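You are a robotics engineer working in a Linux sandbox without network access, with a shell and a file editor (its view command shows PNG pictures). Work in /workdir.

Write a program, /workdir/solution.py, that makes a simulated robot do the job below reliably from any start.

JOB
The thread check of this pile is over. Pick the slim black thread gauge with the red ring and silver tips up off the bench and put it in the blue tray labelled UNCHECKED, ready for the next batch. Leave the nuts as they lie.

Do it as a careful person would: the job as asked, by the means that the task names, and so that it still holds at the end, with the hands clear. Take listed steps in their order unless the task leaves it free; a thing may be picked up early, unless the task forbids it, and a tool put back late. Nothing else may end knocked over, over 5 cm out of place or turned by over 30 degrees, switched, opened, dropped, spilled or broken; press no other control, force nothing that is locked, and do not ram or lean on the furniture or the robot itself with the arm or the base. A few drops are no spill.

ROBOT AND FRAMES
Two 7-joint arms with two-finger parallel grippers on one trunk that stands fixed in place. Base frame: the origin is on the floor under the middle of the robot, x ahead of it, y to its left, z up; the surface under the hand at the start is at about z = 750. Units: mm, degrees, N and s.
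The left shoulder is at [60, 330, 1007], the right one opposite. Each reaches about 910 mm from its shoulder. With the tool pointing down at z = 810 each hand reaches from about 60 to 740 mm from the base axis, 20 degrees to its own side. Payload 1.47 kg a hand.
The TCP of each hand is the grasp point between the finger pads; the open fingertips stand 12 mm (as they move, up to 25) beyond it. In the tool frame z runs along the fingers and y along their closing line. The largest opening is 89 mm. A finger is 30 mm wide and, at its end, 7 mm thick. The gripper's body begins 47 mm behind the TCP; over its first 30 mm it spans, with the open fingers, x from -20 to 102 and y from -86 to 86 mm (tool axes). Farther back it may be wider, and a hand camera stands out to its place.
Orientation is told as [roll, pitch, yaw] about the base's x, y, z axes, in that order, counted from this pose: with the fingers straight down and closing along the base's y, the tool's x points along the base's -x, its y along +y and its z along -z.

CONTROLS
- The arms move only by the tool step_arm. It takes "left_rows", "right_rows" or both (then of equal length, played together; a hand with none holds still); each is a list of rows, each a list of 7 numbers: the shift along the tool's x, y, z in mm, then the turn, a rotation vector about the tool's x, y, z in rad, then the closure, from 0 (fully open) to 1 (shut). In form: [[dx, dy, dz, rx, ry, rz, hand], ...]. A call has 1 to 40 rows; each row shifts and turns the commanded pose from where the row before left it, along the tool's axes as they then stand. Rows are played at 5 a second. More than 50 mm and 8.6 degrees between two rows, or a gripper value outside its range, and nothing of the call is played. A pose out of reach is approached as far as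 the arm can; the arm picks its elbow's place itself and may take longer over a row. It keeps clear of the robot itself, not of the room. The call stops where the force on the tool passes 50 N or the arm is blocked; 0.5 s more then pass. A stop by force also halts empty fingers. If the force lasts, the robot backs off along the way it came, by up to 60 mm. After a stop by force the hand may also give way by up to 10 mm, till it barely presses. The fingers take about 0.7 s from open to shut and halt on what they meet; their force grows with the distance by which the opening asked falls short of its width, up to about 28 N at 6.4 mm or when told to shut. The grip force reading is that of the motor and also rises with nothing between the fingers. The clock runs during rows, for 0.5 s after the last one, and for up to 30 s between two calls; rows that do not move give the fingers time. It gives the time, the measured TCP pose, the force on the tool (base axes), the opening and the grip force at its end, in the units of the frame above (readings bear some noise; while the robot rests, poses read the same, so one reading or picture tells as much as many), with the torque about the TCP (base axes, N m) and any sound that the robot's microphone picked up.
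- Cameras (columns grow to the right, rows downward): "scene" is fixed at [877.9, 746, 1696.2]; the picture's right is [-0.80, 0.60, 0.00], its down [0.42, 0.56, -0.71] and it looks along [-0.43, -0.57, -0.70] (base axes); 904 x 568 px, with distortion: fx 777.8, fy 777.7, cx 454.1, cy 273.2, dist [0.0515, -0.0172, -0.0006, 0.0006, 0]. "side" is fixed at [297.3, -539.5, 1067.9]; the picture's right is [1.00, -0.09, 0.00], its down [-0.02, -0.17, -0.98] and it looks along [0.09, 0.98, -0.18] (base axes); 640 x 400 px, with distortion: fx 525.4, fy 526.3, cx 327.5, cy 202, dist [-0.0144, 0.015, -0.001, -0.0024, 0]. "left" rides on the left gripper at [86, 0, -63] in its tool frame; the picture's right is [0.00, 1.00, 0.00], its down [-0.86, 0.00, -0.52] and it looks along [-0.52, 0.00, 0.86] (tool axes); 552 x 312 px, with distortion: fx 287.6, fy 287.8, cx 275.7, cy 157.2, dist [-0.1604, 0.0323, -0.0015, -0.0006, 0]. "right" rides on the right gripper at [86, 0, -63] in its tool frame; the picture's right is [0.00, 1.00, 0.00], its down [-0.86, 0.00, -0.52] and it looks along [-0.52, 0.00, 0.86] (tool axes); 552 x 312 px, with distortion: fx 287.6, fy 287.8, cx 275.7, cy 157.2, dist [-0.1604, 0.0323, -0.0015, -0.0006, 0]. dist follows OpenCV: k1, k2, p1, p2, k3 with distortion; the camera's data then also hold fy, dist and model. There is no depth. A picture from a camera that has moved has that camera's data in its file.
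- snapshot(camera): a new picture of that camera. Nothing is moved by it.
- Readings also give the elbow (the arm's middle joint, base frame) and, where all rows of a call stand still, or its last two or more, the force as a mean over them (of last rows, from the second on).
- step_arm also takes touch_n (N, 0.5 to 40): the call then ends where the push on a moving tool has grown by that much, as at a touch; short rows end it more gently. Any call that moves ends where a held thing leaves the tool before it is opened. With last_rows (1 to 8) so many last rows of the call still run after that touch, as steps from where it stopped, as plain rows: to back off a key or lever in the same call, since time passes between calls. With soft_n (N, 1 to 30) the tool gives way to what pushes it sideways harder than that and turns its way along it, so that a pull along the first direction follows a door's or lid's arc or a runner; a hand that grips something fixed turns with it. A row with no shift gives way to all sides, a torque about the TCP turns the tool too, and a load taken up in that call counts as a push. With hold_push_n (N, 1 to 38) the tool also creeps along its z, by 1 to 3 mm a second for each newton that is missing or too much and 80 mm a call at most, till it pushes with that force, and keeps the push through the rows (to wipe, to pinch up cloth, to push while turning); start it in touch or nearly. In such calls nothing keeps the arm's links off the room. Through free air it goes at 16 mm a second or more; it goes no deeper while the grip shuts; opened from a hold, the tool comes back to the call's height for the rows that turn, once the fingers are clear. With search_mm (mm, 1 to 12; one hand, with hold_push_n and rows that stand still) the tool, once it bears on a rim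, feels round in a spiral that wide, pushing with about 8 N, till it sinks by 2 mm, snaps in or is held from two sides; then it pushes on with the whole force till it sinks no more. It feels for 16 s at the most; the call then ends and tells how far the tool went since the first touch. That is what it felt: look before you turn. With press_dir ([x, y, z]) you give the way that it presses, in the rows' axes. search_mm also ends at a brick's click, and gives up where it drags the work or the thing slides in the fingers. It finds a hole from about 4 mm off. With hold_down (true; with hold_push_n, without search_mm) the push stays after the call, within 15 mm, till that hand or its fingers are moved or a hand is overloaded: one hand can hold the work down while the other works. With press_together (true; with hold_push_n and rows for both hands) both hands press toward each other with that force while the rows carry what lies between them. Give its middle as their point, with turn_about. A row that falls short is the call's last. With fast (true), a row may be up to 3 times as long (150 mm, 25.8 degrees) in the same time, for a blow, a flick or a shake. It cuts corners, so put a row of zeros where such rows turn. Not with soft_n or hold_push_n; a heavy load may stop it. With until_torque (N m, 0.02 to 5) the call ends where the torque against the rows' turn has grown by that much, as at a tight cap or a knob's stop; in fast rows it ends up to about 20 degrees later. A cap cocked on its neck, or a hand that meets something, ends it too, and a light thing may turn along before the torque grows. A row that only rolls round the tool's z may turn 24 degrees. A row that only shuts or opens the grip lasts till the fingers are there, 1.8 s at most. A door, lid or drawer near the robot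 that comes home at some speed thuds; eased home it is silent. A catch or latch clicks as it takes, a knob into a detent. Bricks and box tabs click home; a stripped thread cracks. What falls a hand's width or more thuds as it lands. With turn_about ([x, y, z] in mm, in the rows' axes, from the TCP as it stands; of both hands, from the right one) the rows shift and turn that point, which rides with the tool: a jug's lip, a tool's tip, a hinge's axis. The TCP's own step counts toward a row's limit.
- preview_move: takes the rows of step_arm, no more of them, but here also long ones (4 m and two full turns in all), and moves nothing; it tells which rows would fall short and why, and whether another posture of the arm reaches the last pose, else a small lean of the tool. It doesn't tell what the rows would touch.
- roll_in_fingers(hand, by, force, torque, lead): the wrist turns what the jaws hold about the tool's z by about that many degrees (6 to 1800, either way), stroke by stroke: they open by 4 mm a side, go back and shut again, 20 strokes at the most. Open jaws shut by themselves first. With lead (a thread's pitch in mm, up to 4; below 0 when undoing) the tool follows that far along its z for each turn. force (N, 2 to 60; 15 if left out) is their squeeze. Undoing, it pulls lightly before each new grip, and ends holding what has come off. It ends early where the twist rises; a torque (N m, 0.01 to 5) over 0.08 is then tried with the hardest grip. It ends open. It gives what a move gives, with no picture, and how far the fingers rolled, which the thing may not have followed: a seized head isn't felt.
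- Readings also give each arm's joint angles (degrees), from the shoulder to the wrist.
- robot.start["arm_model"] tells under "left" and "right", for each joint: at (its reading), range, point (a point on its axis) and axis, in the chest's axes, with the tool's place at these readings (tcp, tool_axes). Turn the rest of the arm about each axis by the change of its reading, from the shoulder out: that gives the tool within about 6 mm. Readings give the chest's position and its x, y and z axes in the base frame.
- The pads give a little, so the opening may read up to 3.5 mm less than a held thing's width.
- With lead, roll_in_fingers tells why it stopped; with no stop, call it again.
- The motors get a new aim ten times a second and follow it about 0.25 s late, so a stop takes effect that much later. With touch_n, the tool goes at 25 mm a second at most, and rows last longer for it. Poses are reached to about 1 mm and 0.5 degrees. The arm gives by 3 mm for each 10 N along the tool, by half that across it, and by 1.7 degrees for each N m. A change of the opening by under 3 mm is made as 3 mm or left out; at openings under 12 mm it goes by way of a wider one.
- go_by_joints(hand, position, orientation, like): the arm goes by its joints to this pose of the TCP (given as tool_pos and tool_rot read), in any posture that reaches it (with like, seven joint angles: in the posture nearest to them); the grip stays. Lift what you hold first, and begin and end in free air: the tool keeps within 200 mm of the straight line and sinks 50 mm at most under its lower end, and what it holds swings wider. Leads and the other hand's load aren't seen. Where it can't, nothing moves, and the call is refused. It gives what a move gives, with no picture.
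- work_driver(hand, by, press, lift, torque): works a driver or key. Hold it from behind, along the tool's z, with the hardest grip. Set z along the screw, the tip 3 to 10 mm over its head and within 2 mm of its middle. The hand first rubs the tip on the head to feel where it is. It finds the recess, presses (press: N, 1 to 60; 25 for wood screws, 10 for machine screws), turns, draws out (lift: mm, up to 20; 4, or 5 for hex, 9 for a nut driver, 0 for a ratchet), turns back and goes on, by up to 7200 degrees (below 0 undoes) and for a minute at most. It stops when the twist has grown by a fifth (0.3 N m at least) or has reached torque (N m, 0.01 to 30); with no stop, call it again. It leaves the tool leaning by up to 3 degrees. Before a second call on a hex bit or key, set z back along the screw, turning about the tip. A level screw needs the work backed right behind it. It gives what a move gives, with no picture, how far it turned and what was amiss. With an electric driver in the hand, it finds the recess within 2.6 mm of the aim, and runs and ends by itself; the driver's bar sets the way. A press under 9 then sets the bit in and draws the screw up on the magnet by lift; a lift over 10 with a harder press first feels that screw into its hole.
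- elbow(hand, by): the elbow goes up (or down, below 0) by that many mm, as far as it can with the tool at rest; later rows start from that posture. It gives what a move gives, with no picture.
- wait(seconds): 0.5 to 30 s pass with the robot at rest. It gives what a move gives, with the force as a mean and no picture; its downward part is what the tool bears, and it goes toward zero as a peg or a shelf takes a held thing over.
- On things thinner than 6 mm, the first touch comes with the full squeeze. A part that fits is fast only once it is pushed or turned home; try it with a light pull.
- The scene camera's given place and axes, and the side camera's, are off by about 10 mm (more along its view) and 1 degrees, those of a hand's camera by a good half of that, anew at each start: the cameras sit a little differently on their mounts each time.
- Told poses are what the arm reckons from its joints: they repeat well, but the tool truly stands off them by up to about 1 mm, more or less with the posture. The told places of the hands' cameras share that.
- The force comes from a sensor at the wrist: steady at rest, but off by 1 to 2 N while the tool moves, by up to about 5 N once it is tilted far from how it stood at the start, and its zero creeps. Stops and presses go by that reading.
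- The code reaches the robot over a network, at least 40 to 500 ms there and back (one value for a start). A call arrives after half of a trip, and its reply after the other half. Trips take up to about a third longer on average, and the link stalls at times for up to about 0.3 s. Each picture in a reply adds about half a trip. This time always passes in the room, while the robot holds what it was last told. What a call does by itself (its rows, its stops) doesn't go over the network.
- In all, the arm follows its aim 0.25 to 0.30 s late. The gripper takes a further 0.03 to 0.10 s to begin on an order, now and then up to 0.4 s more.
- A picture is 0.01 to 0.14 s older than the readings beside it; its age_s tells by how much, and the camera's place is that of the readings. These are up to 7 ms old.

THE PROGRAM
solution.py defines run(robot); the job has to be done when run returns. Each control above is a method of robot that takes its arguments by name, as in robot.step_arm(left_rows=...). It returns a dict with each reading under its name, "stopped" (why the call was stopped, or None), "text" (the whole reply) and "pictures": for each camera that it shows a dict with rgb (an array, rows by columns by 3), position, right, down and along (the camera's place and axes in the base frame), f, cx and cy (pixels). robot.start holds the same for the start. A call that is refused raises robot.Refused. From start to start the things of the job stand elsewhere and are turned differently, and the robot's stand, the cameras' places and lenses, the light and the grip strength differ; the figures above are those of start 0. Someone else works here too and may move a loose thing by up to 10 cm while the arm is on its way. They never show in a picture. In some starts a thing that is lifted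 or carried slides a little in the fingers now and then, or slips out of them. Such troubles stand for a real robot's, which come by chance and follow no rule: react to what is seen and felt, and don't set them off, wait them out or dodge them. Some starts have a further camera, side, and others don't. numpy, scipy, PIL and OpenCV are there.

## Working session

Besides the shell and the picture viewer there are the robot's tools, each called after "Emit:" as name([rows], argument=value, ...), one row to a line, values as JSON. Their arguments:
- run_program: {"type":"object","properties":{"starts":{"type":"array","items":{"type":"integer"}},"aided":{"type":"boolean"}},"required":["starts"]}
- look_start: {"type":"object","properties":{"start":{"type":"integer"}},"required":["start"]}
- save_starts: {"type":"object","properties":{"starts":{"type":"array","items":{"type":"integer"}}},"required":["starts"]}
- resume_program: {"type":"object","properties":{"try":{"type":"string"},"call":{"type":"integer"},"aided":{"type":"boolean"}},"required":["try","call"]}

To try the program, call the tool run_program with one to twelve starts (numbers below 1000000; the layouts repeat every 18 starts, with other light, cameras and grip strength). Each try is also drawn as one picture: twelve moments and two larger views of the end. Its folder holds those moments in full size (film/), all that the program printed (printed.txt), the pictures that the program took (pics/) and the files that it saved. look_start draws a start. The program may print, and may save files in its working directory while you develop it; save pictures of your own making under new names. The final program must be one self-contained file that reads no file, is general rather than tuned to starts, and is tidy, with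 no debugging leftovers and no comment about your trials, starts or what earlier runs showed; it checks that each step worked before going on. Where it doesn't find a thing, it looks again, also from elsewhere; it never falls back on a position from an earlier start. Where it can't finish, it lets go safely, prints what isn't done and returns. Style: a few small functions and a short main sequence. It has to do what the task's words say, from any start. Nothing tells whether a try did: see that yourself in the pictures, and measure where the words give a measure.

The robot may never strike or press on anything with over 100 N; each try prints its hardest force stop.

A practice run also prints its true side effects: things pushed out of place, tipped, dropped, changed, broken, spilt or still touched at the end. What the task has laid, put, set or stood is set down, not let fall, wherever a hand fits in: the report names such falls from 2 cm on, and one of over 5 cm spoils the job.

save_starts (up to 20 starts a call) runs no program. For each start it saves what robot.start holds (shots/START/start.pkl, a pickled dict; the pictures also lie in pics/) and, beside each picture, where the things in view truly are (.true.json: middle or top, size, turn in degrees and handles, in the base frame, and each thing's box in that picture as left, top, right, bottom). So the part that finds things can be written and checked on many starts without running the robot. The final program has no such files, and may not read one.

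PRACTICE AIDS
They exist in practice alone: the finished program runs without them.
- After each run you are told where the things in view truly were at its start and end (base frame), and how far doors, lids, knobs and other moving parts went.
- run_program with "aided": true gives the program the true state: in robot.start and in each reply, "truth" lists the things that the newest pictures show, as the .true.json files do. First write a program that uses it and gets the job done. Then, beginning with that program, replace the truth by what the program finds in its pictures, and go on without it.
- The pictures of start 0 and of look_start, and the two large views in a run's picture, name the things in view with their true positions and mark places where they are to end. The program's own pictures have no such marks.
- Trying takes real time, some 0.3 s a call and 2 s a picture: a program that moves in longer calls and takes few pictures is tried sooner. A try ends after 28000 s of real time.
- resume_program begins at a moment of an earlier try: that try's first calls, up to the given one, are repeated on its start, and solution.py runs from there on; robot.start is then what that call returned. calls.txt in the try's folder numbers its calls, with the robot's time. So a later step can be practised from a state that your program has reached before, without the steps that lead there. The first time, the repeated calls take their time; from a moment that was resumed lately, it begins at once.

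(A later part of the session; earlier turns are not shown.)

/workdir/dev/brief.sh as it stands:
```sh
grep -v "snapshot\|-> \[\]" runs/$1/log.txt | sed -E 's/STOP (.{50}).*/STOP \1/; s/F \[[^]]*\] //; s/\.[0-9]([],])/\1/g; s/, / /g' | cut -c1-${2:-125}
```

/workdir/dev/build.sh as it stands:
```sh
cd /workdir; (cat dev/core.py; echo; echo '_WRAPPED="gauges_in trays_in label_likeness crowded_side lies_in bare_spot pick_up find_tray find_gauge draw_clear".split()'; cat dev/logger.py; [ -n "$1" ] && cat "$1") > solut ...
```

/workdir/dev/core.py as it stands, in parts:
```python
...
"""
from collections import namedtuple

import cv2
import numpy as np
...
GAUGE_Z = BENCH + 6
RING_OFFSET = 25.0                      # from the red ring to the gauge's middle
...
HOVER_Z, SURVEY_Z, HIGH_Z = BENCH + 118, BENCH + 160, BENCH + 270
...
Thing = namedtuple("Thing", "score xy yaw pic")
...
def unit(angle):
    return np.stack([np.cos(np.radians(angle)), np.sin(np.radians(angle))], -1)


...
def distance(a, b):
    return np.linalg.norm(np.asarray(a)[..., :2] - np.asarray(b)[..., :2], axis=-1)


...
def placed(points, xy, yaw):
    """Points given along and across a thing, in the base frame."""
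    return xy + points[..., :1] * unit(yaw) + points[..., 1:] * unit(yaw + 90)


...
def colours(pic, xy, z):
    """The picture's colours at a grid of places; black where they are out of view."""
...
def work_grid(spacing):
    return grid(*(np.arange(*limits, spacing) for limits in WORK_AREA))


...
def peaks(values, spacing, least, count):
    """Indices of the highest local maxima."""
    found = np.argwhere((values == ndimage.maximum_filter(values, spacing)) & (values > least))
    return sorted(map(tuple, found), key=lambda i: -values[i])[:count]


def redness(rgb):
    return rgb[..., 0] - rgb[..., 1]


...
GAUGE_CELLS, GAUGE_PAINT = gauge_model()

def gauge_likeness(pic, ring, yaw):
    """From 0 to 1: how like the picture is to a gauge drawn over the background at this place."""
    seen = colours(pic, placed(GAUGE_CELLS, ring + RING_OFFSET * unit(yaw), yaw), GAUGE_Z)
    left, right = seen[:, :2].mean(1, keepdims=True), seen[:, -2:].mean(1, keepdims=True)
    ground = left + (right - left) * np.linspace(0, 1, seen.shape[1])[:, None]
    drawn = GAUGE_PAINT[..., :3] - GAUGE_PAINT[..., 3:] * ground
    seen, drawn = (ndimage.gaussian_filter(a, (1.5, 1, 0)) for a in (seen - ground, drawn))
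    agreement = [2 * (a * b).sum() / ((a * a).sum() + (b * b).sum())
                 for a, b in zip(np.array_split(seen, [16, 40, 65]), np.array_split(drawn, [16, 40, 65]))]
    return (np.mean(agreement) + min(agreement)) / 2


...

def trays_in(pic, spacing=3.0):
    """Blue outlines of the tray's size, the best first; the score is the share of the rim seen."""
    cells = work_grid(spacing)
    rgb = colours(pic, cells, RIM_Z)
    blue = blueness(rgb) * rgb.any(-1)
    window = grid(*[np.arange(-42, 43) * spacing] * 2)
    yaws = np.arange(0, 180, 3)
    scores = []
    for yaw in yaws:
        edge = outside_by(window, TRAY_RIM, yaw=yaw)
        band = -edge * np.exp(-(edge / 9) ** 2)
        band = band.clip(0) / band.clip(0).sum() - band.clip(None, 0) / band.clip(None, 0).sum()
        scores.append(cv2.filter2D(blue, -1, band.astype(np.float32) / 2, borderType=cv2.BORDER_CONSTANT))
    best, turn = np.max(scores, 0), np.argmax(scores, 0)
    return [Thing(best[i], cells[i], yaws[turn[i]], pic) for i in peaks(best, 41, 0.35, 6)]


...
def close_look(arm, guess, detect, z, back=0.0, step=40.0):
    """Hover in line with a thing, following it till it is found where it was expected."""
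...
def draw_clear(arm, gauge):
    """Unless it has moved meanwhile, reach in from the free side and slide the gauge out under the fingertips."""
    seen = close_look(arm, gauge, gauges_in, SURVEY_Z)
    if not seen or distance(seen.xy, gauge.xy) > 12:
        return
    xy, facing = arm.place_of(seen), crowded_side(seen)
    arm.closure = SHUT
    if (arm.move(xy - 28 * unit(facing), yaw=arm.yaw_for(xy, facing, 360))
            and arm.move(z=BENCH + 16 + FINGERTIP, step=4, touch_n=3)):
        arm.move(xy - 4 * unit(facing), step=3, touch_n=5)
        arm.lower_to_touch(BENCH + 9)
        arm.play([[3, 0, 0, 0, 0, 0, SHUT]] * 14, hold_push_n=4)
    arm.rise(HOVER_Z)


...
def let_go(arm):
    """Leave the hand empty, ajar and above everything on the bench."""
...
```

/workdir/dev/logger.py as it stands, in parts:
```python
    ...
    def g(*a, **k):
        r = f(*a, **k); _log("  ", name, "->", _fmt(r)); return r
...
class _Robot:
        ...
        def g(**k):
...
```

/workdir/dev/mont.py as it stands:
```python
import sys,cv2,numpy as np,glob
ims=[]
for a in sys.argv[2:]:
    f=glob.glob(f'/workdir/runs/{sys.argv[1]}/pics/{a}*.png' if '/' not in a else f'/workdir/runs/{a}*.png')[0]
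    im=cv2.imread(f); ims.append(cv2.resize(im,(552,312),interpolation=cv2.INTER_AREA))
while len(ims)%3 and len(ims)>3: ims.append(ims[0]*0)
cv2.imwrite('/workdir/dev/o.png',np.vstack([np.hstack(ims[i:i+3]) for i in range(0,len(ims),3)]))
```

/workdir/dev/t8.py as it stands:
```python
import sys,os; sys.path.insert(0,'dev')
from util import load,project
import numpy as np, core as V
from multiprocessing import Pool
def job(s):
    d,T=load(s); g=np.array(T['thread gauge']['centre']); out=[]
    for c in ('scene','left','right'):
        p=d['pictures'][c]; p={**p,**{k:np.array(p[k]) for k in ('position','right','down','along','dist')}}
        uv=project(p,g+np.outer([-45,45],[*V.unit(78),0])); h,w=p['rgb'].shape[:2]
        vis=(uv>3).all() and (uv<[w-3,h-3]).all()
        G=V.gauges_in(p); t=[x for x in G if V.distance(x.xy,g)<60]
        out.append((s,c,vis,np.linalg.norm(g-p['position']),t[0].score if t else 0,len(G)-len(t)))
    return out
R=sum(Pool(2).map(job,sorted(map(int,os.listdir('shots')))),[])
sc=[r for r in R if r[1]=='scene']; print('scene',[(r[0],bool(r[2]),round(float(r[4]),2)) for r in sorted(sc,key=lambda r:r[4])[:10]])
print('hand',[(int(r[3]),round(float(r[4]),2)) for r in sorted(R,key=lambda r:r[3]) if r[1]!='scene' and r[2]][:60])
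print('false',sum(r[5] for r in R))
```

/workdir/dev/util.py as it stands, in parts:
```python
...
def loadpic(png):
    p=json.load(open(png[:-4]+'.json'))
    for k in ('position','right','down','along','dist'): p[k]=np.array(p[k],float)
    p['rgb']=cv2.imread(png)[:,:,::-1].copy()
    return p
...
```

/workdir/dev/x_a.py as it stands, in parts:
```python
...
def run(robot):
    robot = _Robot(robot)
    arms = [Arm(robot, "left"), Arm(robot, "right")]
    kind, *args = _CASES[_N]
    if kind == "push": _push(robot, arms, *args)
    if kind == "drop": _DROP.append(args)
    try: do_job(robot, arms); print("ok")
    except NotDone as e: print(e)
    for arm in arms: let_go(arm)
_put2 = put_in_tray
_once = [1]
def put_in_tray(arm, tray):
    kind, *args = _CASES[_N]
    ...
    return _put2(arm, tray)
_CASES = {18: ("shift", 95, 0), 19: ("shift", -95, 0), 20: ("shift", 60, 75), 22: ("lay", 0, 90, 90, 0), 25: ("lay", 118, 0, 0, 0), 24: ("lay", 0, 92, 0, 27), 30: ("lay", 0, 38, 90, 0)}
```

```bash
cd /workdir && cp dev/core.py dev/core_v13.py && python - <<'E'
s=open('dev/core.py').read()
old=s[s.index('def gauge_likeness'):s.index('def trays_in')]
new='''def gauge_likeness(pic, ring, yaw, stretch=1.0):
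    """From 0 to 1: how like the picture is to a gauge at this place; one that leans looks stretched."""
    seen = colours(pic, placed((GAUGE_CELLS + (RING_OFFSET, 0)) * (stretch, 1), ring, yaw), GAUGE_Z)
    left, right = seen[:, :2].mean(1, keepdims=True), seen[:, -2:].mean(1, keepdims=True)
    ground = left + (right - left) * np.linspace(0, 1, seen.shape[1])[:, None]
    drawn = GAUGE_PAINT[..., :3] - GAUGE_PAINT[..., 3:] * ground
    seen, drawn = (ndimage.gaussian_filter(a, (1.5, 1, 0)) for a in (seen - ground, drawn))
    agreement = [2 * (a * b).sum() / ((a * a).sum() + (b * b).sum())
                 for a, b in zip(np.array_split(seen, [16, 40, 65]), np.array_split(drawn, [16, 40, 65]))]
    return (np.mean(agreement) + min(agreement)) / 2


def gauge_at(pic, ring, trust):
    """The gauge that best fits the picture with its ring about here."""
    poses = [(*ring, yaw, stretch) for yaw in range(0, 360, 5) for stretch in (0.75, 1.0)]
    guess = np.array(max(poses, key=lambda p: gauge_likeness(pic, p[:2], *p[2:])))
    steps = np.array([1.5, 1.5, 1.5, 0.04])
    fit = optimize.minimize(lambda p: -gauge_likeness(pic, p[:2], *p[2:]), guess, method="Nelder-Mead",
                            bounds=optimize.Bounds(guess - (5, 5, 15, 0.15), guess + (5, 5, 15, 0.3)),
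                            options=dict(initial_simplex=guess + steps * np.eye(5, 4), xatol=0.2, fatol=0.01))
    x, y, yaw, stretch = fit.x
    return Thing(-fit.fun * trust, (x, y) + stretch * RING_OFFSET * unit(yaw), yaw, pic)


def gauges_in(pic):
    """Red spots with a black handle and silver tips on them, the likeliest first."""
    cells = work_grid(1.5)
    red = ndimage.gaussian_filter(redness(colours(pic, cells, GAUGE_Z)).clip(-5), 1.2)
    spots = red - ndimage.grey_opening(red, 9)
    found = [gauge_at(pic, cells[i], min(spots[i] / 28, 1)) for i in peaks(spots, 13, 10, 15)]
    return sorted((g for g in found if g.score > 0.4), key=lambda g: -g.score)


'''
open('dev/core.py','w').write(s.replace(old,new))
E
cat > dev/t9.py <<'E'
import sys,glob,time; sys.path.insert(0,'dev')
from util import loadpic
import numpy as np, core as V, core_v13 as O
for run,ids in (('013_start22','037 038 041 044 057 040 045'),('013_start24','045 046 050 053 056 062 064 067 076 086 089 099 101 104')):
    for i in ids.split():
        p=loadpic(glob.glob(f'runs/{run}/pics/{i}*.png')[0])
        t=time.time(); a=O.gauges_in(p); t1=time.time(); b=V.gauges_in(p); t2=time.time()
        f=lambda L:[(round(float(g.score),2),g.xy.round().tolist(),round(float(g.yaw))) for g in L]
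        print(run,i,f(a),'|',f(b),round(t1-t,2),round(t2-t1,2))
E
python dev/t9.py; time python dev/t8.py; grep DROPPED runs/013_start22/log.txt
```

```text
013_start22 037 [(0.45, [417.0, 23.0], 132)] | [(0.48, [418.0, 21.0], 134)] 0.11 0.12
013_start22 038 [(0.47, [417.0, 24.0], 132)] | [(0.49, [419.0, 21.0], 134)] 0.09 0.12
013_start22 041 [] | [(0.43, [431.0, 21.0], 111)] 0.08 0.11
013_start22 044 [] | [(0.75, [428.0, 10.0], 100)] 0.08 0.12
013_start22 057 [] | [(0.76, [435.0, 12.0], 122)] 0.09 0.13
013_start22 040 [] | [] 0.09 0.13
013_start22 045 [] | [] 0.09 0.12
013_start24 045 [(0.61, [551.0, -16.0], 159)] | [(0.65, [549.0, -15.0], 159)] 0.08 0.12
013_start24 046 [(0.59, [552.0, -16.0], 160)] | [(0.66, [549.0, -16.0], 159)] 0.08 0.11
013_start24 050 [(0.72, [550.0, -15.0], 159)] | [(0.73, [549.0, -14.0], 159)] 0.09 0.11
013_start24 053 [(0.42, [547.0, -9.0], 159)] | [(0.42, [547.0, -9.0], 159)] 0.08 0.11
013_start24 056 [] | [] 0.08 0.11
013_start24 062 [(0.64, [547.0, -10.0], 159)] | [(0.66, [548.0, -10.0], 159)] 0.09 0.12
013_start24 064 [(0.41, [548.0, -10.0], 159)] | [(0.41, [547.0, -9.0], 159)] 0.08 0.11
013_start24 067 [] | [] 0.08 0.11
013_start24 076 [(0.43, [548.0, -9.0], 159)] | [(0.43, [548.0, -10.0], 158)] 0.08 0.11
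013_start24 086 [(0.41, [548.0, -9.0], 159)] | [(0.41, [547.0, -9.0], 159)] 0.08 0.12
013_start24 089 [(0.41, [547.0, -9.0], 159)] | [(0.41, [546.0, -9.0], 159)] 0.08 0.11
013_start24 099 [] | [] 0.04 0.03
013_start24 101 [] | [] 0.04 0.03
013_start24 104 [] | [] 0.04 0.03
scene [(4, True, 0.54), (14, True, 0.55), (100049, True, 0.56), (6, True, 0.56), (100050, True, 0.58), (13, True, 0.59), (25, True, 0.59), (31, True, 0.6), (100051, True, 0.6), (17, True, 0.6)]
hand [(383, 0.66), (392, 0.81), (402, 0.62), (417, 0.63), (421, 0.57), (423, 0.56), (424, 0.56), (434, 0.68), (438, 0.55), (439, 0.56), (442, 0.58), (445, 0.67), (452, 0.68), (458, 0.58), (461, 0.55), (461, 0.68), (462, 0.72), (464, 0.62), (467, 0.52), (468, 0.7), (474, 0.67), (474, 0.61), (476, 0.64), (479, 0.68), (481, 0.61), (481, 0.77), (482, 0.59), (482, 0.68), (482, 0.57), (483, 0.57), (485, 0.65), (486, 0.6), (487, 0.67), (491, 0.61), (493, 0.69), (494, 0.72), (497, 0.66), (497, 0.6), (499, 0.67), (500, 0.58), (503, 0.67), (503, 0.65), (504, 0.58), (507, 0.69), (508, 0.7), (509, 0.73), (513, 0.0), (514, 0.62), (516, 0.7), (517, 0.68), (520, 0.55), (521, 0.68), (522, 0.65), (531, 0.63), (532, 0.7), (535, 0.66), (535, 0.64), (536, 0.62), (540, 0.64), (541, 0.58)]
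false 0
DROPPED ([431.0, 9.0, 776.0], 162.0, 123) tray [467.0, -81.0, 772.0] -156.0
real	0m17.399s
user	0m30.623s
sys	0m1.160s
```

```bash
cd /workdir && cat > dev/t10.py <<'E'
import sys,glob,time,re; sys.path.insert(0,'dev')
from util import loadpic
import numpy as np, core as V
from multiprocessing import Pool
def allg(pic):
    from scipy import ndimage
    cells = V.work_grid(1.5)
    red = ndimage.gaussian_filter(V.redness(V.colours(pic, cells, V.GAUGE_Z)).clip(-5), 1.2)
    spots = red - ndimage.grey_opening(red, 9)
    return sorted([V.gauge_at(pic, cells[i], min(spots[i] / 28, 1)) for i in V.peaks(spots, 13, 10, 15)],key=lambda g:-g.score)
def job(f):
    G=allg(loadpic(f))
    return f,[(float(g.score),g.xy.round().tolist()) for g in G[:3]]
fs=[f for f in sorted(glob.glob('runs/0*/pics/*.png')) if 'side' not in f]
print(len(fs))
R=Pool(2).map(job,fs)
import pickle; pickle.dump(R,open('dev/g.pkl','wb'))
sec=sorted([(g[1][0],f,g[1][1],g[0]) for f,g in R if len(g)>1],reverse=True)[:12]
for s in sec: print(s)
print()
for f,g in R:
    if g and 0.22<g[0][0]<0.42: print(f[5:],round(g[0][0],2),g[0][1])
E
time python dev/t10.py; python dev/mont.py 013_start24 053 056 067 099 101 104
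```

```text
1270
(0.4607510008797609, 'runs/007_start4012/pics/031_left.png', [424.0, -56.0], (0.6375514728409957, [426.0, -56.0]))
(0.3718689144315602, 'runs/013_start25/pics/009_scene.png', [745.0, -336.0], (0.5860493416648134, [582.0, 72.0]))
(0.3684910502005254, 'runs/007_start4012/pics/042_left.png', [438.0, -59.0], (0.8580411086758424, [438.0, -59.0]))
(0.3086307046934654, 'runs/007_start4012/pics/019_left.png', [626.0, 171.0], (0.8204391838977589, [626.0, 171.0]))
(0.303210966482498, 'runs/013_start25/pics/001_scene.png', [754.0, -329.0], (0.5888339816861204, [582.0, 73.0]))
(0.30182466739542185, 'runs/007_start10020/pics/021_left.png', [801.0, 58.0], (0.8328173409130251, [623.0, 178.0]))
(0.30138894933743127, 'runs/009_start360/pics/001_scene.png', [861.0, -375.0], (0.6347415221370367, [538.0, 185.0]))
(0.29967653719957266, 'runs/013_start25/pics/062_scene.png', [754.0, -331.0], (0.7535868378934634, [452.0, -207.0]))
(0.29736805902647045, 'runs/013_start25/pics/036_scene.png', [754.0, -331.0], (0.5416305738576997, [446.0, -95.0]))
(0.2971031247219746, 'runs/007_start4012/pics/002_left.png', [854.0, 182.0], (0.5855847272062016, [625.0, 170.0]))
(0.2950955420142591, 'runs/012_start7/pics/082_right.png', [436.0, -203.0], (0.8195110339074643, [436.0, -203.0]))
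(0.27591254456407843, 'runs/007_start2010/pics/031_left.png', [350.0, -15.0], (0.5412127545116701, [464.0, -14.0]))

003_start15/pics/028_left.png 0.35 [672.0, -47.0]
003_start7/pics/008_left.png 0.37 [548.0, 27.0]
003_start8/pics/062_right.png 0.4 [386.0, -269.0]
003_start8/pics/064_right.png 0.41 [387.0, -270.0]
003_start8/pics/070_right.png 0.39 [437.0, -281.0]
006_start21/pics/065_right.png 0.36 [565.0, -247.0]
006_start27/pics/025_left.png 0.37 [431.0, -182.0]
006_start30/pics/026_left.png 0.39 [463.0, -8.0]
007_start1009/pics/031_left.png 0.39 [411.0, -53.0]
007_start9019/pics/036_left.png 0.37 [383.0, -53.0]
009_start363/pics/057_right.png 0.38 [572.0, -298.0]
009_start368/pics/017_left.png 0.31 [638.0, 93.0]
011_start1/pics/015_scene.png 0.25 [625.0, 186.0]
011_start1/pics/024_scene.png 0.25 [625.0, 185.0]
011_start1/pics/029_scene.png 0.25 [625.0, 185.0]
011_start1/pics/032_scene.png 0.25 [625.0, 185.0]
011_start1/pics/037_scene.png 0.25 [626.0, 185.0]
011_start1/pics/042_scene.png 0.25 [625.0, 185.0]
011_start2/pics/054_left.png 0.35 [452.0, 104.0]
011_start4/pics/033_left.png 0.36 [435.0, 29.0]
011_start4/pics/036_left.png 0.4 [434.0, 27.0]
011_start4/pics/042_right.png 0.36 [442.0, 24.0]
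011_start4/pics/044_right.png 0.41 [440.0, 20.0]
011_start4/pics/047_right.png 0.37 [441.0, 21.0]
011_start4/pics/066_right.png 0.33 [439.0, -126.0]
011_start5/pics/031_left.png 0.4 [636.0, -49.0]
011_start5/pics/033_scene.png 0.32 [630.0, -44.0]
011_start5/pics/034_left.png 0.36 [637.0, -51.0]
011_start5/pics/040_scene.png 0.37 [630.0, -44.0]
011_start5/pics/045_scene.png 0.41 [630.0, -44.0]
011_start5/pics/054_scene.png 0.4 [630.0, -44.0]
011_start5/pics/059_scene.png 0.4 [630.0, -44.0]
011_start5/pics/068_scene.png 0.41 [630.0, -44.0]
011_start5/pics/087_scene.png 0.32 [630.0, -44.0]
011_start5/pics/106_scene.png 0.32 [630.0, -44.0]
011_start5/pics/125_scene.png 0.32 [630.0, -44.0]
011_start5/pics/143_scene.png 0.32 [630.0, -44.0]
011_start5/pics/161_scene.png 0.31 [630.0, -44.0]
011_start5/pics/179_scene.png 0.32 [630.0, -44.0]
011_start6/pics/026_left.png 0.42 [660.0, 148.0]
012_start1/pics/015_scene.png 0.26 [625.0, 185.0]
012_start1/pics/024_scene.png 0.25 [626.0, 188.0]
012_start1/pics/031_scene.png 0.24 [625.0, 185.0]
012_start1/pics/055_scene.png 0.29 [564.0, 180.0]
012_start12/pics/029_left.png 0.42 [597.0, 26.0]
012_start12/pics/052_left.png 0.4 [288.0, -13.0]
012_start5/pics/052_right.png 0.36 [576.0, -150.0]
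012_start7/pics/015_scene.png 0.37 [618.0, 56.0]
012_start7/pics/022_scene.png 0.35 [618.0, 56.0]
012_start7/pics/029_scene.png 0.36 [618.0, 54.0]
013_start19/pics/032_left.png 0.36 [434.0, -34.0]
013_start22/pics/040_scene.png 0.3 [435.0, 8.0]
013_start22/pics/045_scene.png 0.29 [436.0, 9.0]
013_start22/pics/049_right.png 0.37 [399.0, -28.0]
013_start22/pics/050_scene.png 0.27 [435.0, 9.0]
013_start22/pics/052_right.png 0.32 [464.0, -0.0]
013_start22/pics/053_scene.png 0.24 [459.0, -3.0]
013_start22/pics/058_scene.png 0.3 [436.0, 8.0]
013_start22/pics/061_scene.png 0.24 [460.0, -3.0]
013_start22/pics/065_scene.png 0.26 [436.0, 9.0]
013_start24/pics/056_left.png 0.39 [546.0, -9.0]
013_start24/pics/059_left.png 0.37 [547.0, -9.0]
013_start24/pics/064_left.png 0.41 [547.0, -9.0]
013_start24/pics/067_left.png 0.39 [546.0, -10.0]
013_start24/pics/070_left.png 0.39 [547.0, -9.0]
013_start24/pics/078_left.png 0.4 [546.0, -9.0]
013_start24/pics/081_left.png 0.4 [547.0, -9.0]
013_start24/pics/086_left.png 0.41 [547.0, -9.0]
013_start24/pics/089_left.png 0.41 [546.0, -9.0]
013_start24/pics/100_scene.png 0.37 [558.0, 15.0]
013_start24/pics/105_scene.png 0.37 [565.0, 4.0]
013_start24/pics/108_right.png 0.22 [599.0, -7.0]
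013_start24/pics/110_scene.png 0.41 [559.0, 15.0]
013_start24/pics/113_scene.png 0.41 [559.0, 15.0]
013_start24/pics/118_scene.png 0.36 [560.0, 15.0]
013_start24/pics/121_scene.png 0.35 [564.0, 5.0]
013_start24/pics/125_scene.png 0.4 [559.0, 15.0]
013_start25/pics/032_right.png 0.36 [451.0, -144.0]
013_start25/pics/033_right.png 0.35 [451.0, -145.0]
013_start30/pics/052_left.png 0.38 [430.0, -14.0]
real	1m38.929s
user	2m49.717s
sys	0m9.429s
```

View /workdir/dev/o.png

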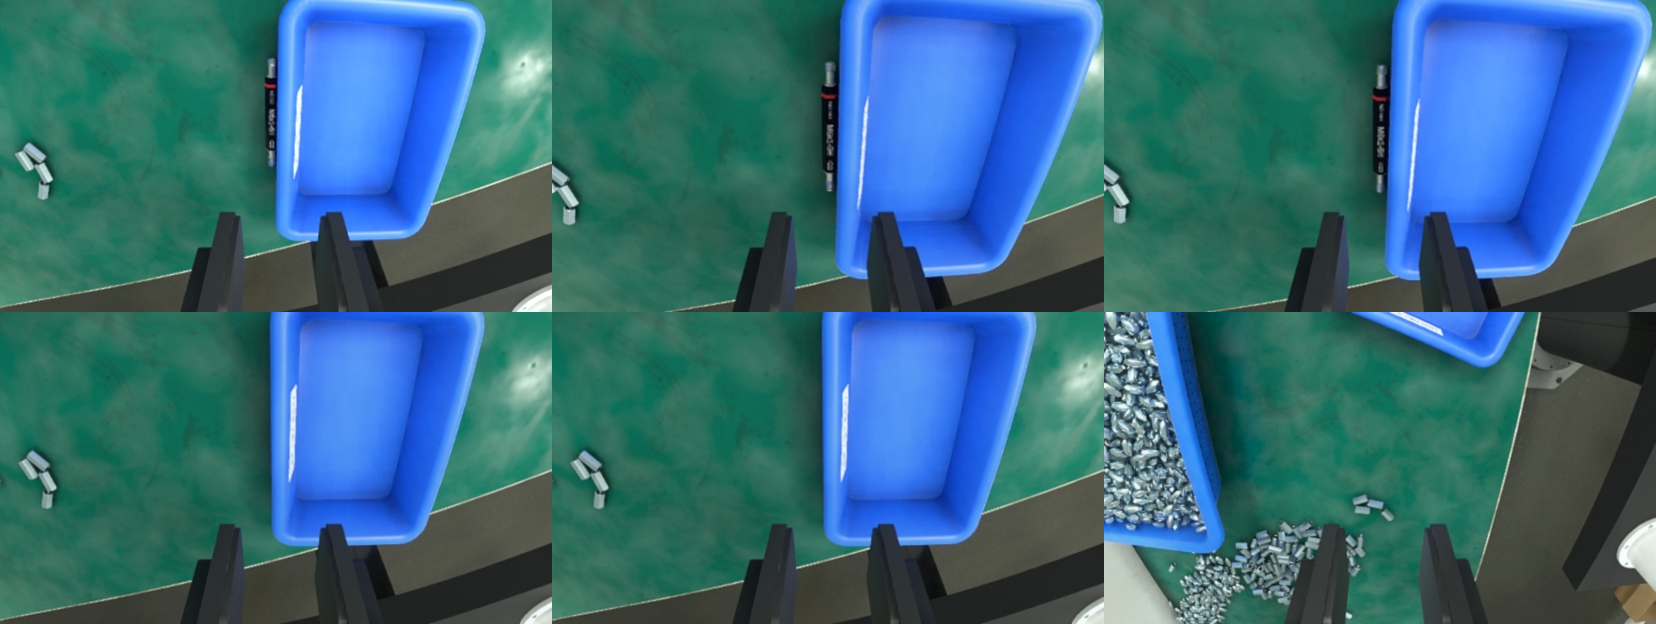

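```bash
cd /workdir && python - <<'E'
s=open('dev/core.py').read()
s=s.replace("if g.score > 0.4), key","if g.score > 0.33), key")
s=s.replace('''    seen = close_look(arm, gauge, gauges_in, SURVEY_Z)
    if not seen or distance(seen.xy, gauge.xy) > 12:
''','''    seen = close_look(arm, gauge, gauges_in, SURVEY_Z) or gauge
    if distance(seen.xy, gauge.xy) > 12:
''')
s=s.replace('''    for arm in arms:
        let_go(arm)
''','''    for arm in arms:
        with suppress(robot.Refused):
            let_go(arm)
''')
s=s.replace("from collections import namedtuple\n","from collections import namedtuple\nfrom contextlib import suppress\n")
open('dev/core.py','w').write(s)
a=open('dev/x_a.py').read()
a=a[:a.index('_CASES = {')]+'_CASES = {22: ("lay", 0, 90, 90, 0), 24: ("lay", 0, 92, 0, 27), 25: ("lay", 118, 0, 0, 0), 30: ("lay", 0, 38, 90, 0), 18: ("lay", 0, 85, 90, 0), 19: ("lay", 0, 92, 0, 24)}\n'
open('dev/x_a.py','w').write(a)
E
bash dev/build.sh dev/x_a.py; tail -3 solution.py
```

```text
        _log("DROPPED", g and (g["centre"], g["yaw"], g["tilt"]), "tray", t["centre"], t["yaw"])
    return _put2(arm, tray)
_CASES = {22: ("lay", 0, 90, 90, 0), 24: ("lay", 0, 92, 0, 27), 25: ("lay", 118, 0, 0, 0), 30: ("lay", 0, 38, 90, 0), 18: ("lay", 0, 85, 90, 0), 19: ("lay", 0, 92, 0, 24)}
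```

Emit:
run_program(starts=[22,24,18,19], aided=true)

```text
start 22: the program ran to its end; ended at 97 s after 65 calls; force stops 0; side effects: none; picture: runs/014_start22/film.png
truly, at the start (base frame, mm): thread gauge middle [626.0, 123.0, 754.0], turned 168.0 degrees; unchecked nuts tray middle [465.0, -78.0, 772.0], turned -156.0 degrees; coupling nut middle [512.0, 234.0, 754.0], turned 38.0 degrees; coupling nut middle [528.0, 215.0, 754.0], turned 75.0 degrees; coupling nut middle [546.0, 226.0, 754.0], turned 82.0 degrees; coupling nut middle [548.0, 208.0, 755.0], turned 110.0 degrees; coupling nut middle [551.0, 286.0, 754.0], turned 174.0 degrees; coupling nut middle [554.0, 307.0, 754.0], turned 29.0 degrees; coupling nut middle [572.0, 307.0, 763.0], turned -35.0 degrees; coupling nut middle [566.0, 285.0, 754.0], turned 33.0 degrees; coupling nut middle [567.0, 305.0, 755.0], turned 34.0 degrees; coupling nut middle [580.0, 276.0, 755.0], turned 145.0 degrees; coupling nut middle [591.0, 262.0, 754.0], turned 30.0 degrees; coupling nut middle [566.0, 328.0, 754.0], turned 5.0 degrees; coupling nut middle [586.0, 299.0, 754.0], turned -135.0 degrees; coupling nut middle [607.0, 291.0, 763.0], turned 34.0 degrees
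truly, at the end (base frame, mm): thread gauge middle [473.0, -90.0, 758.0], turned -67.0 degrees; unchecked nuts tray middle [468.0, -83.0, 772.0], turned -157.0 degrees; yellow rubber band middle [622.0, -93.0, 751.0]; black cord middle [649.0, -179.0, 751.0]; clear bag of steel balls middle [731.0, -185.0, 762.0]; coupling nut middle [564.0, 626.0, 754.0], turned 170.0 degrees; coupling nut middle [590.0, 615.0, 754.0], turned -141.0 degrees; coupling nut middle [548.0, 208.0, 755.0], turned 110.0 degrees; coupling nut middle [528.0, 215.0, 754.0], turned 75.0 degrees; coupling nut middle [586.0, 487.0, 754.0], turned -136.0 degrees; coupling nut middle [546.0, 226.0, 754.0], turned 82.0 degrees; coupling nut middle [512.0, 234.0, 754.0], turned 38.0 degrees; coupling nut middle [612.0, 514.0, 754.0], turned 135.0 degrees; coupling nut middle [608.0, 486.0, 754.0], turned 162.0 degrees; coupling nut middle [628.0, 518.0, 754.0], turned 171.0 degrees; coupling nut middle [593.0, 449.0, 754.0], turned 157.0 degrees
ok

start 24: the program ran to its end; ended at 168 s after 93 calls; force stops 0; side effects: none; picture: runs/014_start24/film.png
truly, at the start (base frame, mm): thread gauge middle [676.0, 123.0, 754.0], turned 168.0 degrees; unchecked nuts tray middle [522.0, -69.0, 772.0], turned -21.0 degrees; coupling nut middle [562.0, 234.0, 754.0], turned 38.0 degrees; coupling nut middle [578.0, 215.0, 754.0], turned 75.0 degrees; coupling nut middle [598.0, 208.0, 755.0], turned 110.0 degrees; coupling nut middle [596.0, 226.0, 754.0], turned 82.0 degrees; coupling nut middle [601.0, 286.0, 754.0], turned 174.0 degrees; coupling nut middle [616.0, 285.0, 754.0], turned 33.0 degrees; coupling nut middle [604.0, 307.0, 754.0], turned 29.0 degrees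; coupling nut middle [622.0, 307.0, 763.0], turned -35.0 degrees; coupling nut middle [630.0, 276.0, 755.0], turned 145.0 degrees; coupling nut middle [617.0, 305.0, 755.0], turned 34.0 degrees; coupling nut middle [641.0, 262.0, 754.0], turned 30.0 degrees; yellow rubber band middle [672.0, -93.0, 751.0]; coupling nut middle [616.0, 328.0, 754.0], turned 5.0 degrees; coupling nut middle [636.0, 299.0, 754.0], turned -135.0 degrees
truly, at the end (base frame, mm): thread gauge middle [517.0, -126.0, 758.0], turned -114.0 degrees; unchecked nuts tray middle [511.0, -128.0, 772.0], turned -21.0 degrees; yellow rubber band middle [672.0, -93.0, 751.0]; black cord middle [699.0, -179.0, 751.0]; clear bag of steel balls middle [781.0, -185.0, 762.0]; mobile phone middle [745.0, -350.0, 754.0], turned -80.0 degrees; coupling nut middle [598.0, 208.0, 755.0], turned 110.0 degrees; coupling nut middle [578.0, 215.0, 754.0], turned 75.0 degrees; coupling nut middle [596.0, 226.0, 754.0], turned 82.0 degrees; coupling nut middle [562.0, 234.0, 754.0], turned 38.0 degrees; small carton front flap middle [910.0, -241.0, 871.0], turned to -0.0 degrees (shut 0.0, open 170.0); tall clear plastic bag middle [930.0, -236.0, 900.0]; parts basket middle [878.0, 67.0, 793.0], turned -93.0 degrees; coupling nut middle [638.0, 382.0, 755.0], turned 44.0 degrees; coupling nut middle [612.0, 354.0, 755.0], turned -25.0 degrees; coupling nut middle [633.0, 360.0, 755.0], turned 3.0 degrees
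truly, parts that move: small carton front flap turns from 0 (shut) to 170 (open) degrees: -0 at the start, -0 to -0 on the way, -0 at the end; small carton back flap turns from 0 (shut) to 170 (open) degrees: -0 at the start, -0 to -0 on the way, -0 at the end
ok

start 18: the program ran to its end; ended at 79 s after 56 calls; force stops 0; side effects: none; picture: runs/014_start18/film.png
truly, at the start (base frame, mm): thread gauge middle [576.0, 173.0, 754.0], turned 168.0 degrees; unchecked nuts tray middle [377.0, 136.0, 772.0], turned -7.0 degrees; coupling nut middle [540.0, 384.0, 764.0], turned 137.0 degrees; coupling nut middle [512.0, 404.0, 755.0], turned -25.0 degrees; coupling nut middle [538.0, 432.0, 755.0], turned 44.0 degrees; coupling nut middle [533.0, 410.0, 755.0], turned 3.0 degrees; coupling nut middle [522.0, 357.0, 763.0], turned -35.0 degrees; coupling nut middle [524.0, 394.0, 754.0], turned -163.0 degrees; coupling nut middle [557.0, 448.0, 754.0], turned -40.0 degrees; coupling nut middle [516.0, 378.0, 754.0], turned 5.0 degrees; coupling nut middle [553.0, 417.0, 754.0], turned -148.0 degrees; coupling nut middle [543.0, 499.0, 754.0], turned 157.0 degrees; coupling nut middle [547.0, 399.0, 754.0], turned 24.0 degrees; coupling nut middle [564.0, 440.0, 755.0], turned -40.0 degrees; coupling nut middle [538.0, 385.0, 754.0], turned 7.0 degrees; coupling nut middle [568.0, 429.0, 755.0], turned -38.0 degrees
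truly, at the end (base frame, mm): thread gauge middle [393.0, 124.0, 758.0], turned 83.0 degrees; unchecked nuts tray middle [377.0, 134.0, 772.0], turned -7.0 degrees; coupling nut middle [478.0, 265.0, 754.0], turned 75.0 degrees; coupling nut middle [498.0, 258.0, 755.0], turned 110.0 degrees; coupling nut middle [462.0, 284.0, 754.0], turned 38.0 degrees; coupling nut middle [496.0, 276.0, 754.0], turned 82.0 degrees; coupling nut middle [501.0, 336.0, 754.0], turned 174.0 degrees; coupling nut middle [541.0, 312.0, 754.0], turned 30.0 degrees; coupling nut middle [516.0, 335.0, 754.0], turned 33.0 degrees; coupling nut middle [530.0, 326.0, 755.0], turned 145.0 degrees; coupling nut middle [504.0, 357.0, 754.0], turned 29.0 degrees; coupling nut middle [547.0, 329.0, 754.0], turned -171.0 degrees; coupling nut middle [559.0, 321.0, 755.0], turned 10.0 degrees; coupling nut middle [522.0, 357.0, 763.0], turned -35.0 degrees; coupling nut middle [517.0, 355.0, 755.0], turned 34.0 degrees; coupling nut middle [581.0, 306.0, 755.0], turned 128.0 degrees
ok

start 19: the program ran to its end; ended at 138 s after 86 calls; force stops 0; side effects: none; picture: runs/014_start19/film.png
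truly, at the start (base frame, mm): thread gauge middle [576.0, 123.0, 754.0], turned 168.0 degrees; unchecked nuts tray middle [392.0, -70.0, 772.0], turned -111.0 degrees; coupling nut middle [462.0, 234.0, 754.0], turned 38.0 degrees; coupling nut middle [478.0, 215.0, 754.0], turned 75.0 degrees; coupling nut middle [498.0, 208.0, 755.0], turned 110.0 degrees; coupling nut middle [496.0, 226.0, 754.0], turned 82.0 degrees; coupling nut middle [501.0, 286.0, 754.0], turned 174.0 degrees; coupling nut middle [516.0, 285.0, 754.0], turned 33.0 degrees; coupling nut middle [522.0, 307.0, 763.0], turned -35.0 degrees; coupling nut middle [530.0, 276.0, 755.0], turned 145.0 degrees; coupling nut middle [541.0, 262.0, 754.0], turned 30.0 degrees; coupling nut middle [504.0, 307.0, 754.0], turned 29.0 degrees; coupling nut middle [517.0, 305.0, 755.0], turned 34.0 degrees; coupling nut middle [557.0, 291.0, 763.0], turned 34.0 degrees; coupling nut middle [547.0, 279.0, 754.0], turned -171.0 degrees; coupling nut middle [536.0, 299.0, 754.0], turned -135.0 degrees
truly, at the end (base frame, mm): thread gauge middle [413.0, 1.0, 758.0], turned 159.0 degrees; unchecked nuts tray middle [414.0, -1.0, 772.0], turned -111.0 degrees; yellow rubber band middle [572.0, -93.0, 751.0]; coupling nut middle [498.0, 208.0, 755.0], turned 110.0 degrees; coupling nut middle [478.0, 215.0, 754.0], turned 75.0 degrees; coupling nut middle [462.0, 234.0, 754.0], turned 38.0 degrees; coupling nut middle [496.0, 226.0, 754.0], turned 82.0 degrees; coupling nut middle [514.0, 626.0, 754.0], turned 170.0 degrees; black cord middle [599.0, -179.0, 751.0]; coupling nut middle [540.0, 615.0, 754.0], turned -141.0 degrees; coupling nut middle [541.0, 262.0, 754.0], turned 30.0 degrees; coupling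 nut middle [536.0, 487.0, 754.0], turned -136.0 degrees; coupling nut middle [562.0, 514.0, 754.0], turned 135.0 degrees; coupling nut middle [501.0, 286.0, 754.0], turned 174.0 degrees; coupling nut middle [530.0, 276.0, 755.0], turned 145.0 degrees; coupling nut middle [516.0, 285.0, 754.0], turned 33.0 degrees
truly, parts that move: small carton front flap turns from 0 (shut) to 170 (open) degrees: -0 at the start, -0 to -0 on the way, -0 at the end; small carton back flap turns from 0 (shut) to 170 (open) degrees: -0 at the start, -0 to -0 on the way, -0 at the end
ok
```

```bash
cd /workdir && bash dev/brief.sh 014_start24 130 | grep -n "truth\|DROP\|draw_clear\|pick_up\|STOP" | head -50; echo; bash dev/brief.sh 014_start19 130 | grep -n "truth\|DROP\|draw_clear\|pick_up\|STOP" | head -50
```

```text
1:      truth thread gauge ([676 123 754] 168 90)
2:      truth unchecked nuts tray ([522 -69 772] -21 0)
26:32.4 left 11 [675 127 774] [-0 -0 78] gap 28.8 J [17 47 2 80 -2 53 -82] STOP stopped in row 8 (left hand): the force on the too
28:      truth thread gauge ([674 124 755] 168 90)
30:      truth thread gauge ([674 124 846] 168 90)
31:   pick_up -> True
32:      truth thread gauge ([674 123 846] 168 90)
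34:      truth thread gauge ([559 16 846] -111 91)
36:      truth thread gauge ([559 16 766] -111 90)
37:47.6 left 12 [555 17 776] [0 -0 158] gap 10.4 J [39 36 -8 99 7 45 7] STOP stopped in row 8 (left hand): the force on the too
38:      truth thread gauge ([559 16 755] -111 90)
40:      truth thread gauge ([559 16 754] -111 90)
44:61.9 left 12 [559 28 783] [0 0 -110] gap 0.0 J [50 37 -22 100 18 46 89] STOP stopped in row 9 (left hand): the force on the too
46:      truth thread gauge ([550 -10 754] -111 90)
47:      truth unchecked nuts tray ([522 -70 772] -21 0)
49:      truth thread gauge ([549 -9 754] -111 90)
50:      truth unchecked nuts tray ([521 -71 772] -21 0)
52:DROPPED ([549 -9 754] -111 90) tray [521 -71 772] -21.0
65:      truth unchecked nuts tray ([524 -66 772] -21 0)
66:85.7 left 11 [547 -11 778] [0 0 158] gap 28.0 J [42 38 -8 97 7 46 10] STOP stopped in row 7 (left hand): the force on the too
67:      truth unchecked nuts tray ([525 -65 772] -21 0)
69:      truth unchecked nuts tray ([527 -62 775] -22 4)
71:      truth unchecked nuts tray ([527 -62 772] -21 0)
77:      truth unchecked nuts tray ([511 -128 772] -21 0)
79:107.9 left 8 [548 -7 783] [-0 -0 -113] gap 0.0 J [51 38 -19 96 16 48 90] STOP stopped in row 5 (left hand): the force on the too
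80:      truth thread gauge ([549 -10 754] -111 90)
82:      truth thread gauge ([566 28 754] -111 90)
84:      truth thread gauge ([566 29 754] -111 90)
85:   draw_clear -> None
86:   pick_up -> False
101:131.9 left 11 [562 28 775] [0 -0 158] gap 28.0 J [38 36 -7 99 6 45 6] STOP stopped in row 8 (left hand): the force on the too
103:      truth thread gauge ([565 27 755] -111 90)
105:      truth thread gauge ([565 27 846] -111 90)
106:   pick_up -> True
108:      truth thread gauge ([563 -85 847] -112 90)
111:      truth thread gauge ([556 -157 847] -108 90)
112:      truth thread gauge ([555 -157 847] -108 90)
115:      truth thread gauge ([517 -127 846] -114 90)
117:      truth thread gauge ([517 -126 768] -114 90)
118:149.3 left 11 [514 -124 779] [-0 -0 156] gap 10.4 J [47 46 -3 81 3 53 20] STOP stopped in row 8 (left hand): the force on the too
119:      truth thread gauge ([517 -126 758] -114 90)

1:      truth thread gauge ([576 123 754] 168 90)
2:      truth unchecked nuts tray ([392 -70 772] -111 0)
23:27.3 left 12 [573 120 774] [0 -0 77] gap 28.4 J [20 31 2 108 -2 41 -79] STOP stopped in row 9 (left hand): the force on the too
25:      truth thread gauge ([575 124 755] 167 90)
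27:      truth thread gauge ([574 124 846] 167 90)
28:   pick_up -> True
30:      truth thread gauge ([480 -100 848] 159 90)
32:      truth thread gauge ([480 -100 766] 159 90)
33:41.6 left 11 [478 -103 775] [-0 0 69] gap 10.4 J [39 39 9 95 -8 47 -60] STOP stopped in row 8 (left hand): the force on the too
34:      truth thread gauge ([480 -101 755] 159 90)
36:      truth thread gauge ([480 -101 754] 159 90)
40:      truth unchecked nuts tray ([414 -1 772] -111 0)
41:55.3 left 11 [489 -108 783] [-0 0 158] gap 0.0 J [50 40 -6 91 4 49 22] STOP stopped in row 9 (left hand): the force on the too
43:      truth thread gauge ([459 -93 754] 159 90)
46:DROPPED ([459 -93 754] 159 90) tray [414 -1 772] -111.0
59:73.2 left 21 [459 -96 819] [-0 0 68] gap 28.1 J [41 32 7 99 -5 49 -62] STOP stopped in row 15 (left hand): the force on the to
67:88.9 left 9 [461 -99 783] [0 0 127] gap 0.0 J [48 36 -1 99 1 45 -7] STOP stopped in row 7 (left hand): the force on the too
69:      truth thread gauge ([483 -125 754] 159 90)
71:   draw_clear -> None
72:   pick_up -> False
88:114.8 right 11 [482 -124 775] [0 0 -110] gap 28.8 J [25 19 1 129 -1 33 -43] STOP stopped in row 8 (right hand): the force on the t
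90:      truth thread gauge ([483 -125 755] 159 90)
92:      truth thread gauge ([482 -125 847] 160 90)
93:   pick_up -> True
95:      truth thread gauge ([409 -28 849] 159 90)
98:      truth thread gauge ([433 41 848] 159 90)
101:      truth thread gauge ([414 1 848] 159 90)
103:      truth thread gauge ([413 1 770] 159 90)
104:131.2 right 11 [413 1 778] [0 -0 -110] gap 8.6 J [34 21 9 125 -6 35 -22] STOP stopped in row 8 (right hand): the force on the to
105:      truth thread gauge ([414 1 759] 159 90)
107:      truth thread gauge ([413 1 758] 159 90)
```

View /workdir/runs/014_start24/film.png

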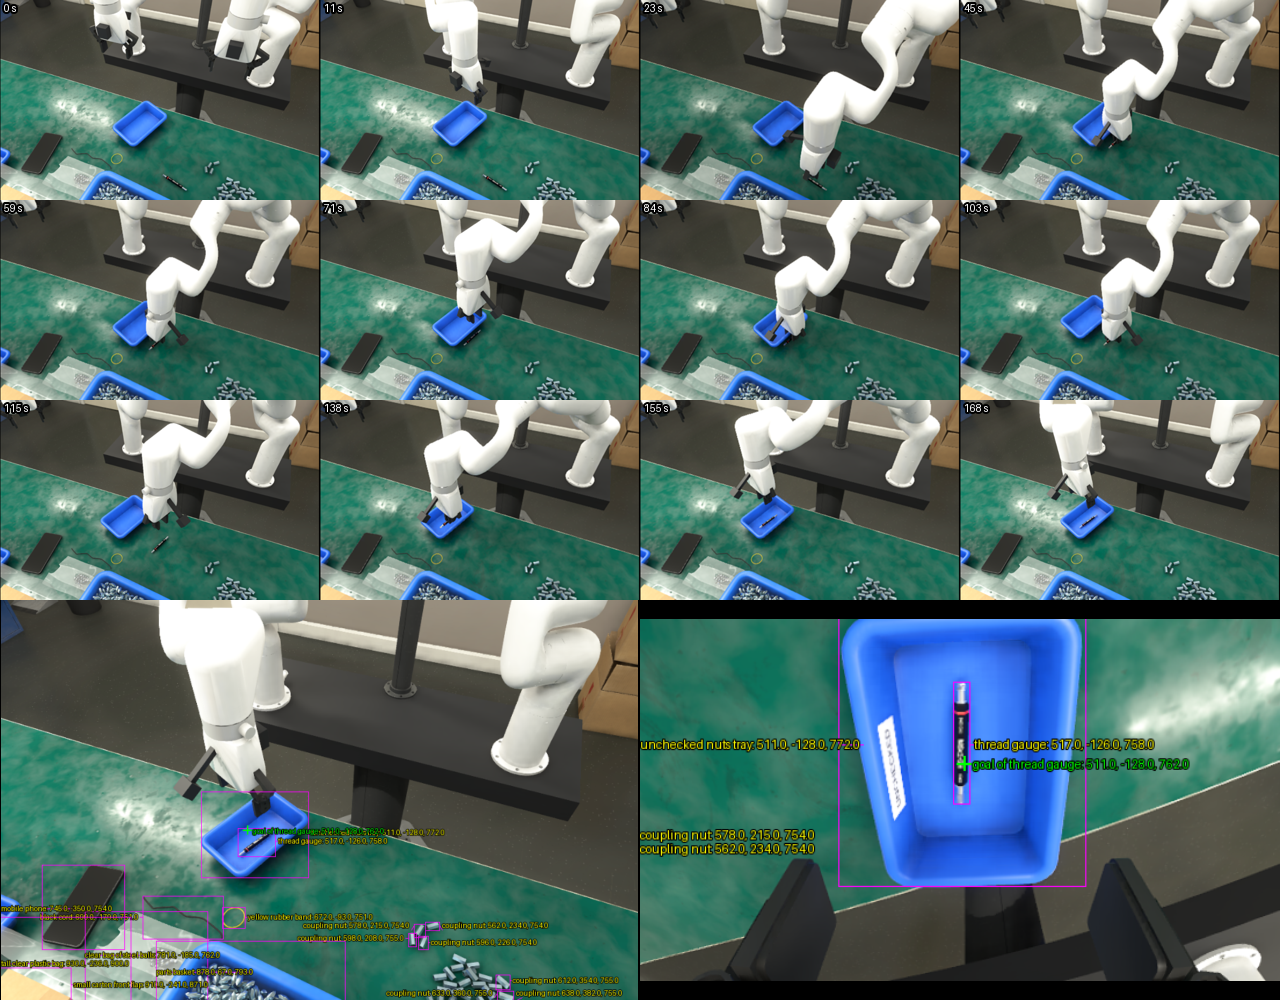

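```bash
cd /workdir && bash dev/brief.sh 014_start24 130 | sed -n 72,80p; echo; bash dev/brief.sh 014_start19 130 | sed -n 36,42p; grep -n "^10[0-9]\.\|^9[0-9]\." runs/014_start24/log.txt | cut -c1-120; cp dev/core.py solution.py; python -m pyflakes solution.py 2>&1 | head; awk 'length>120' solution.py; wc -l solution.py; python dev/t7.py gauge
```

```text
92.0 left 5 [546 -10 868] [0 0 159] gap 28.0 J [42 29 -8 94 5 57 11] 
93.1 left 2 [547 -9 909] [-0 0 159] gap 28.0 J [42 27 -8 91 4 63 12] 
   crowded_side -> -113.7
96.7 left 11 [557 14 909] [-0 -0 -113] gap 0.0 J [50 27 -22 92 11 63 92] 
103.5 left 30 [557 14 789] [0 0 -113] gap 0.0 J [50 37 -20 98 16 48 88] 
      truth unchecked nuts tray ([511 -128 772] -21 0)
106.0 left 8 [548 -7 789] [0 0 -113] gap 0.0 J [52 38 -20 97 16 48 91] 
107.9 left 8 [548 -7 783] [-0 -0 -113] gap 0.0 J [51 38 -19 96 16 48 90] STOP stopped in row 5 (left hand): the force on the too
      truth thread gauge ([549 -10 754] -111 90)

      truth thread gauge ([480 -101 754] 159 90)
45.5 left 5 [478 -102 868] [-0 0 69] gap 18.0 J [38 31 10 92 -6 58 -61] 
48.5 left 12 [489 -107 868] [0 -0 158] gap 0.0 J [49 33 -4 88 3 59 22] 
52.9 left 19 [489 -107 795] [0 -0 158] gap 0.0 J [50 39 -6 91 5 50 21] 
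      truth unchecked nuts tray ([414 -1 772] -111 0)
55.3 left 11 [489 -108 783] [-0 0 158] gap 0.0 J [50 40 -6 91 4 49 22] STOP stopped in row 9 (left hand): the force on the too
57.5 left 8 [468 -99 782] [-0 0 158] gap 0.0 J [51 36 -6 98 4 46 22] 
91:90.1 left 6 [546.5, -11.1, 779.3] [0.1, 0.1, 159.0] F [-0.3, 0.3, 0.3] gap 28.0 J [42, 37, -8, 97, 7, 46, 10] 
93:92.0 left 5 [546.3, -10.7, 868.1] [0.1, 0.1, 159.0] F [-0.5, 0.0, 0.3] gap 28.0 J [42, 29, -8, 94, 5, 57, 11] 
94:93.1 left 2 [547.3, -9.8, 909.6] [-0.2, 0.0, 159.4] F [0.2, 0.1, 0.0] gap 28.0 J [42, 27, -8, 91, 4, 63, 12] 
98:96.7 left 11 [557.7, 14.2, 909.7] [-0.1, -0.2, -113.6] F [0.1, 0.2, 0.2] gap 0.0 J [50, 27, -22, 92, 11, 63, 92] 
99:103.5 left 30 [557.7, 14.4, 789.5] [0.1, 0.2, -113.8] F [-0.2, 0.6, 0.3] gap 0.0 J [50, 37, -20, 98, 16, 48, 88] 
101:106.0 left 8 [548.0, -7.7, 789.5] [0.2, 0.2, -113.8] F [0.0, 0.3, 0.1] gap 0.0 J [52, 38, -20, 97, 16, 48, 91] 
102:107.9 left 8 [548.5, -7.4, 783.4] [-0.2, -0.1, -113.8] F [-0.3, 0.5, 0.5] gap 0.0 J [51, 38, -19, 96, 16, 48, 90] ST
python3.13: No module named pyflakes
531 solution.py
base 102 [0.57 0.63 0.69 0.72 0.83] err [0. 0. 0.] 009_start363/pics/045_right.png
dark 102 [0.41 0.46 0.51 0.53 0.71] err [ 0.4  1.4 10.5] 007_start12023/pics/022_left.png
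bright 102 [0.34 0.45 0.54 0.63 0.71] err [ 0.6  3.1 33.3] 006_start18/pics/016_left.png
warm 102 [0.56 0.62 0.67 0.69 0.81] err [ 0.2  1.  10. ] 009_start363/pics/045_right.png
cool 102 [0.39 0.5  0.6  0.68 0.79] err [0.2 1.  1.3] 006_start21/pics/078_right.png
green 102 [0.4  0.51 0.64 0.7  0.82] err [ 0.2  0.9 10.5] 006_start21/pics/078_right.png
blur 102 [0.59 0.65 0.69 0.73 0.84] err [0.2 0.6 1.5] 009_start363/pics/045_right.png
noise 102 [0.58 0.63 0.68 0.71 0.82] err [ 0.2  0.9 10.7] 009_start363/pics/045_right.png
```

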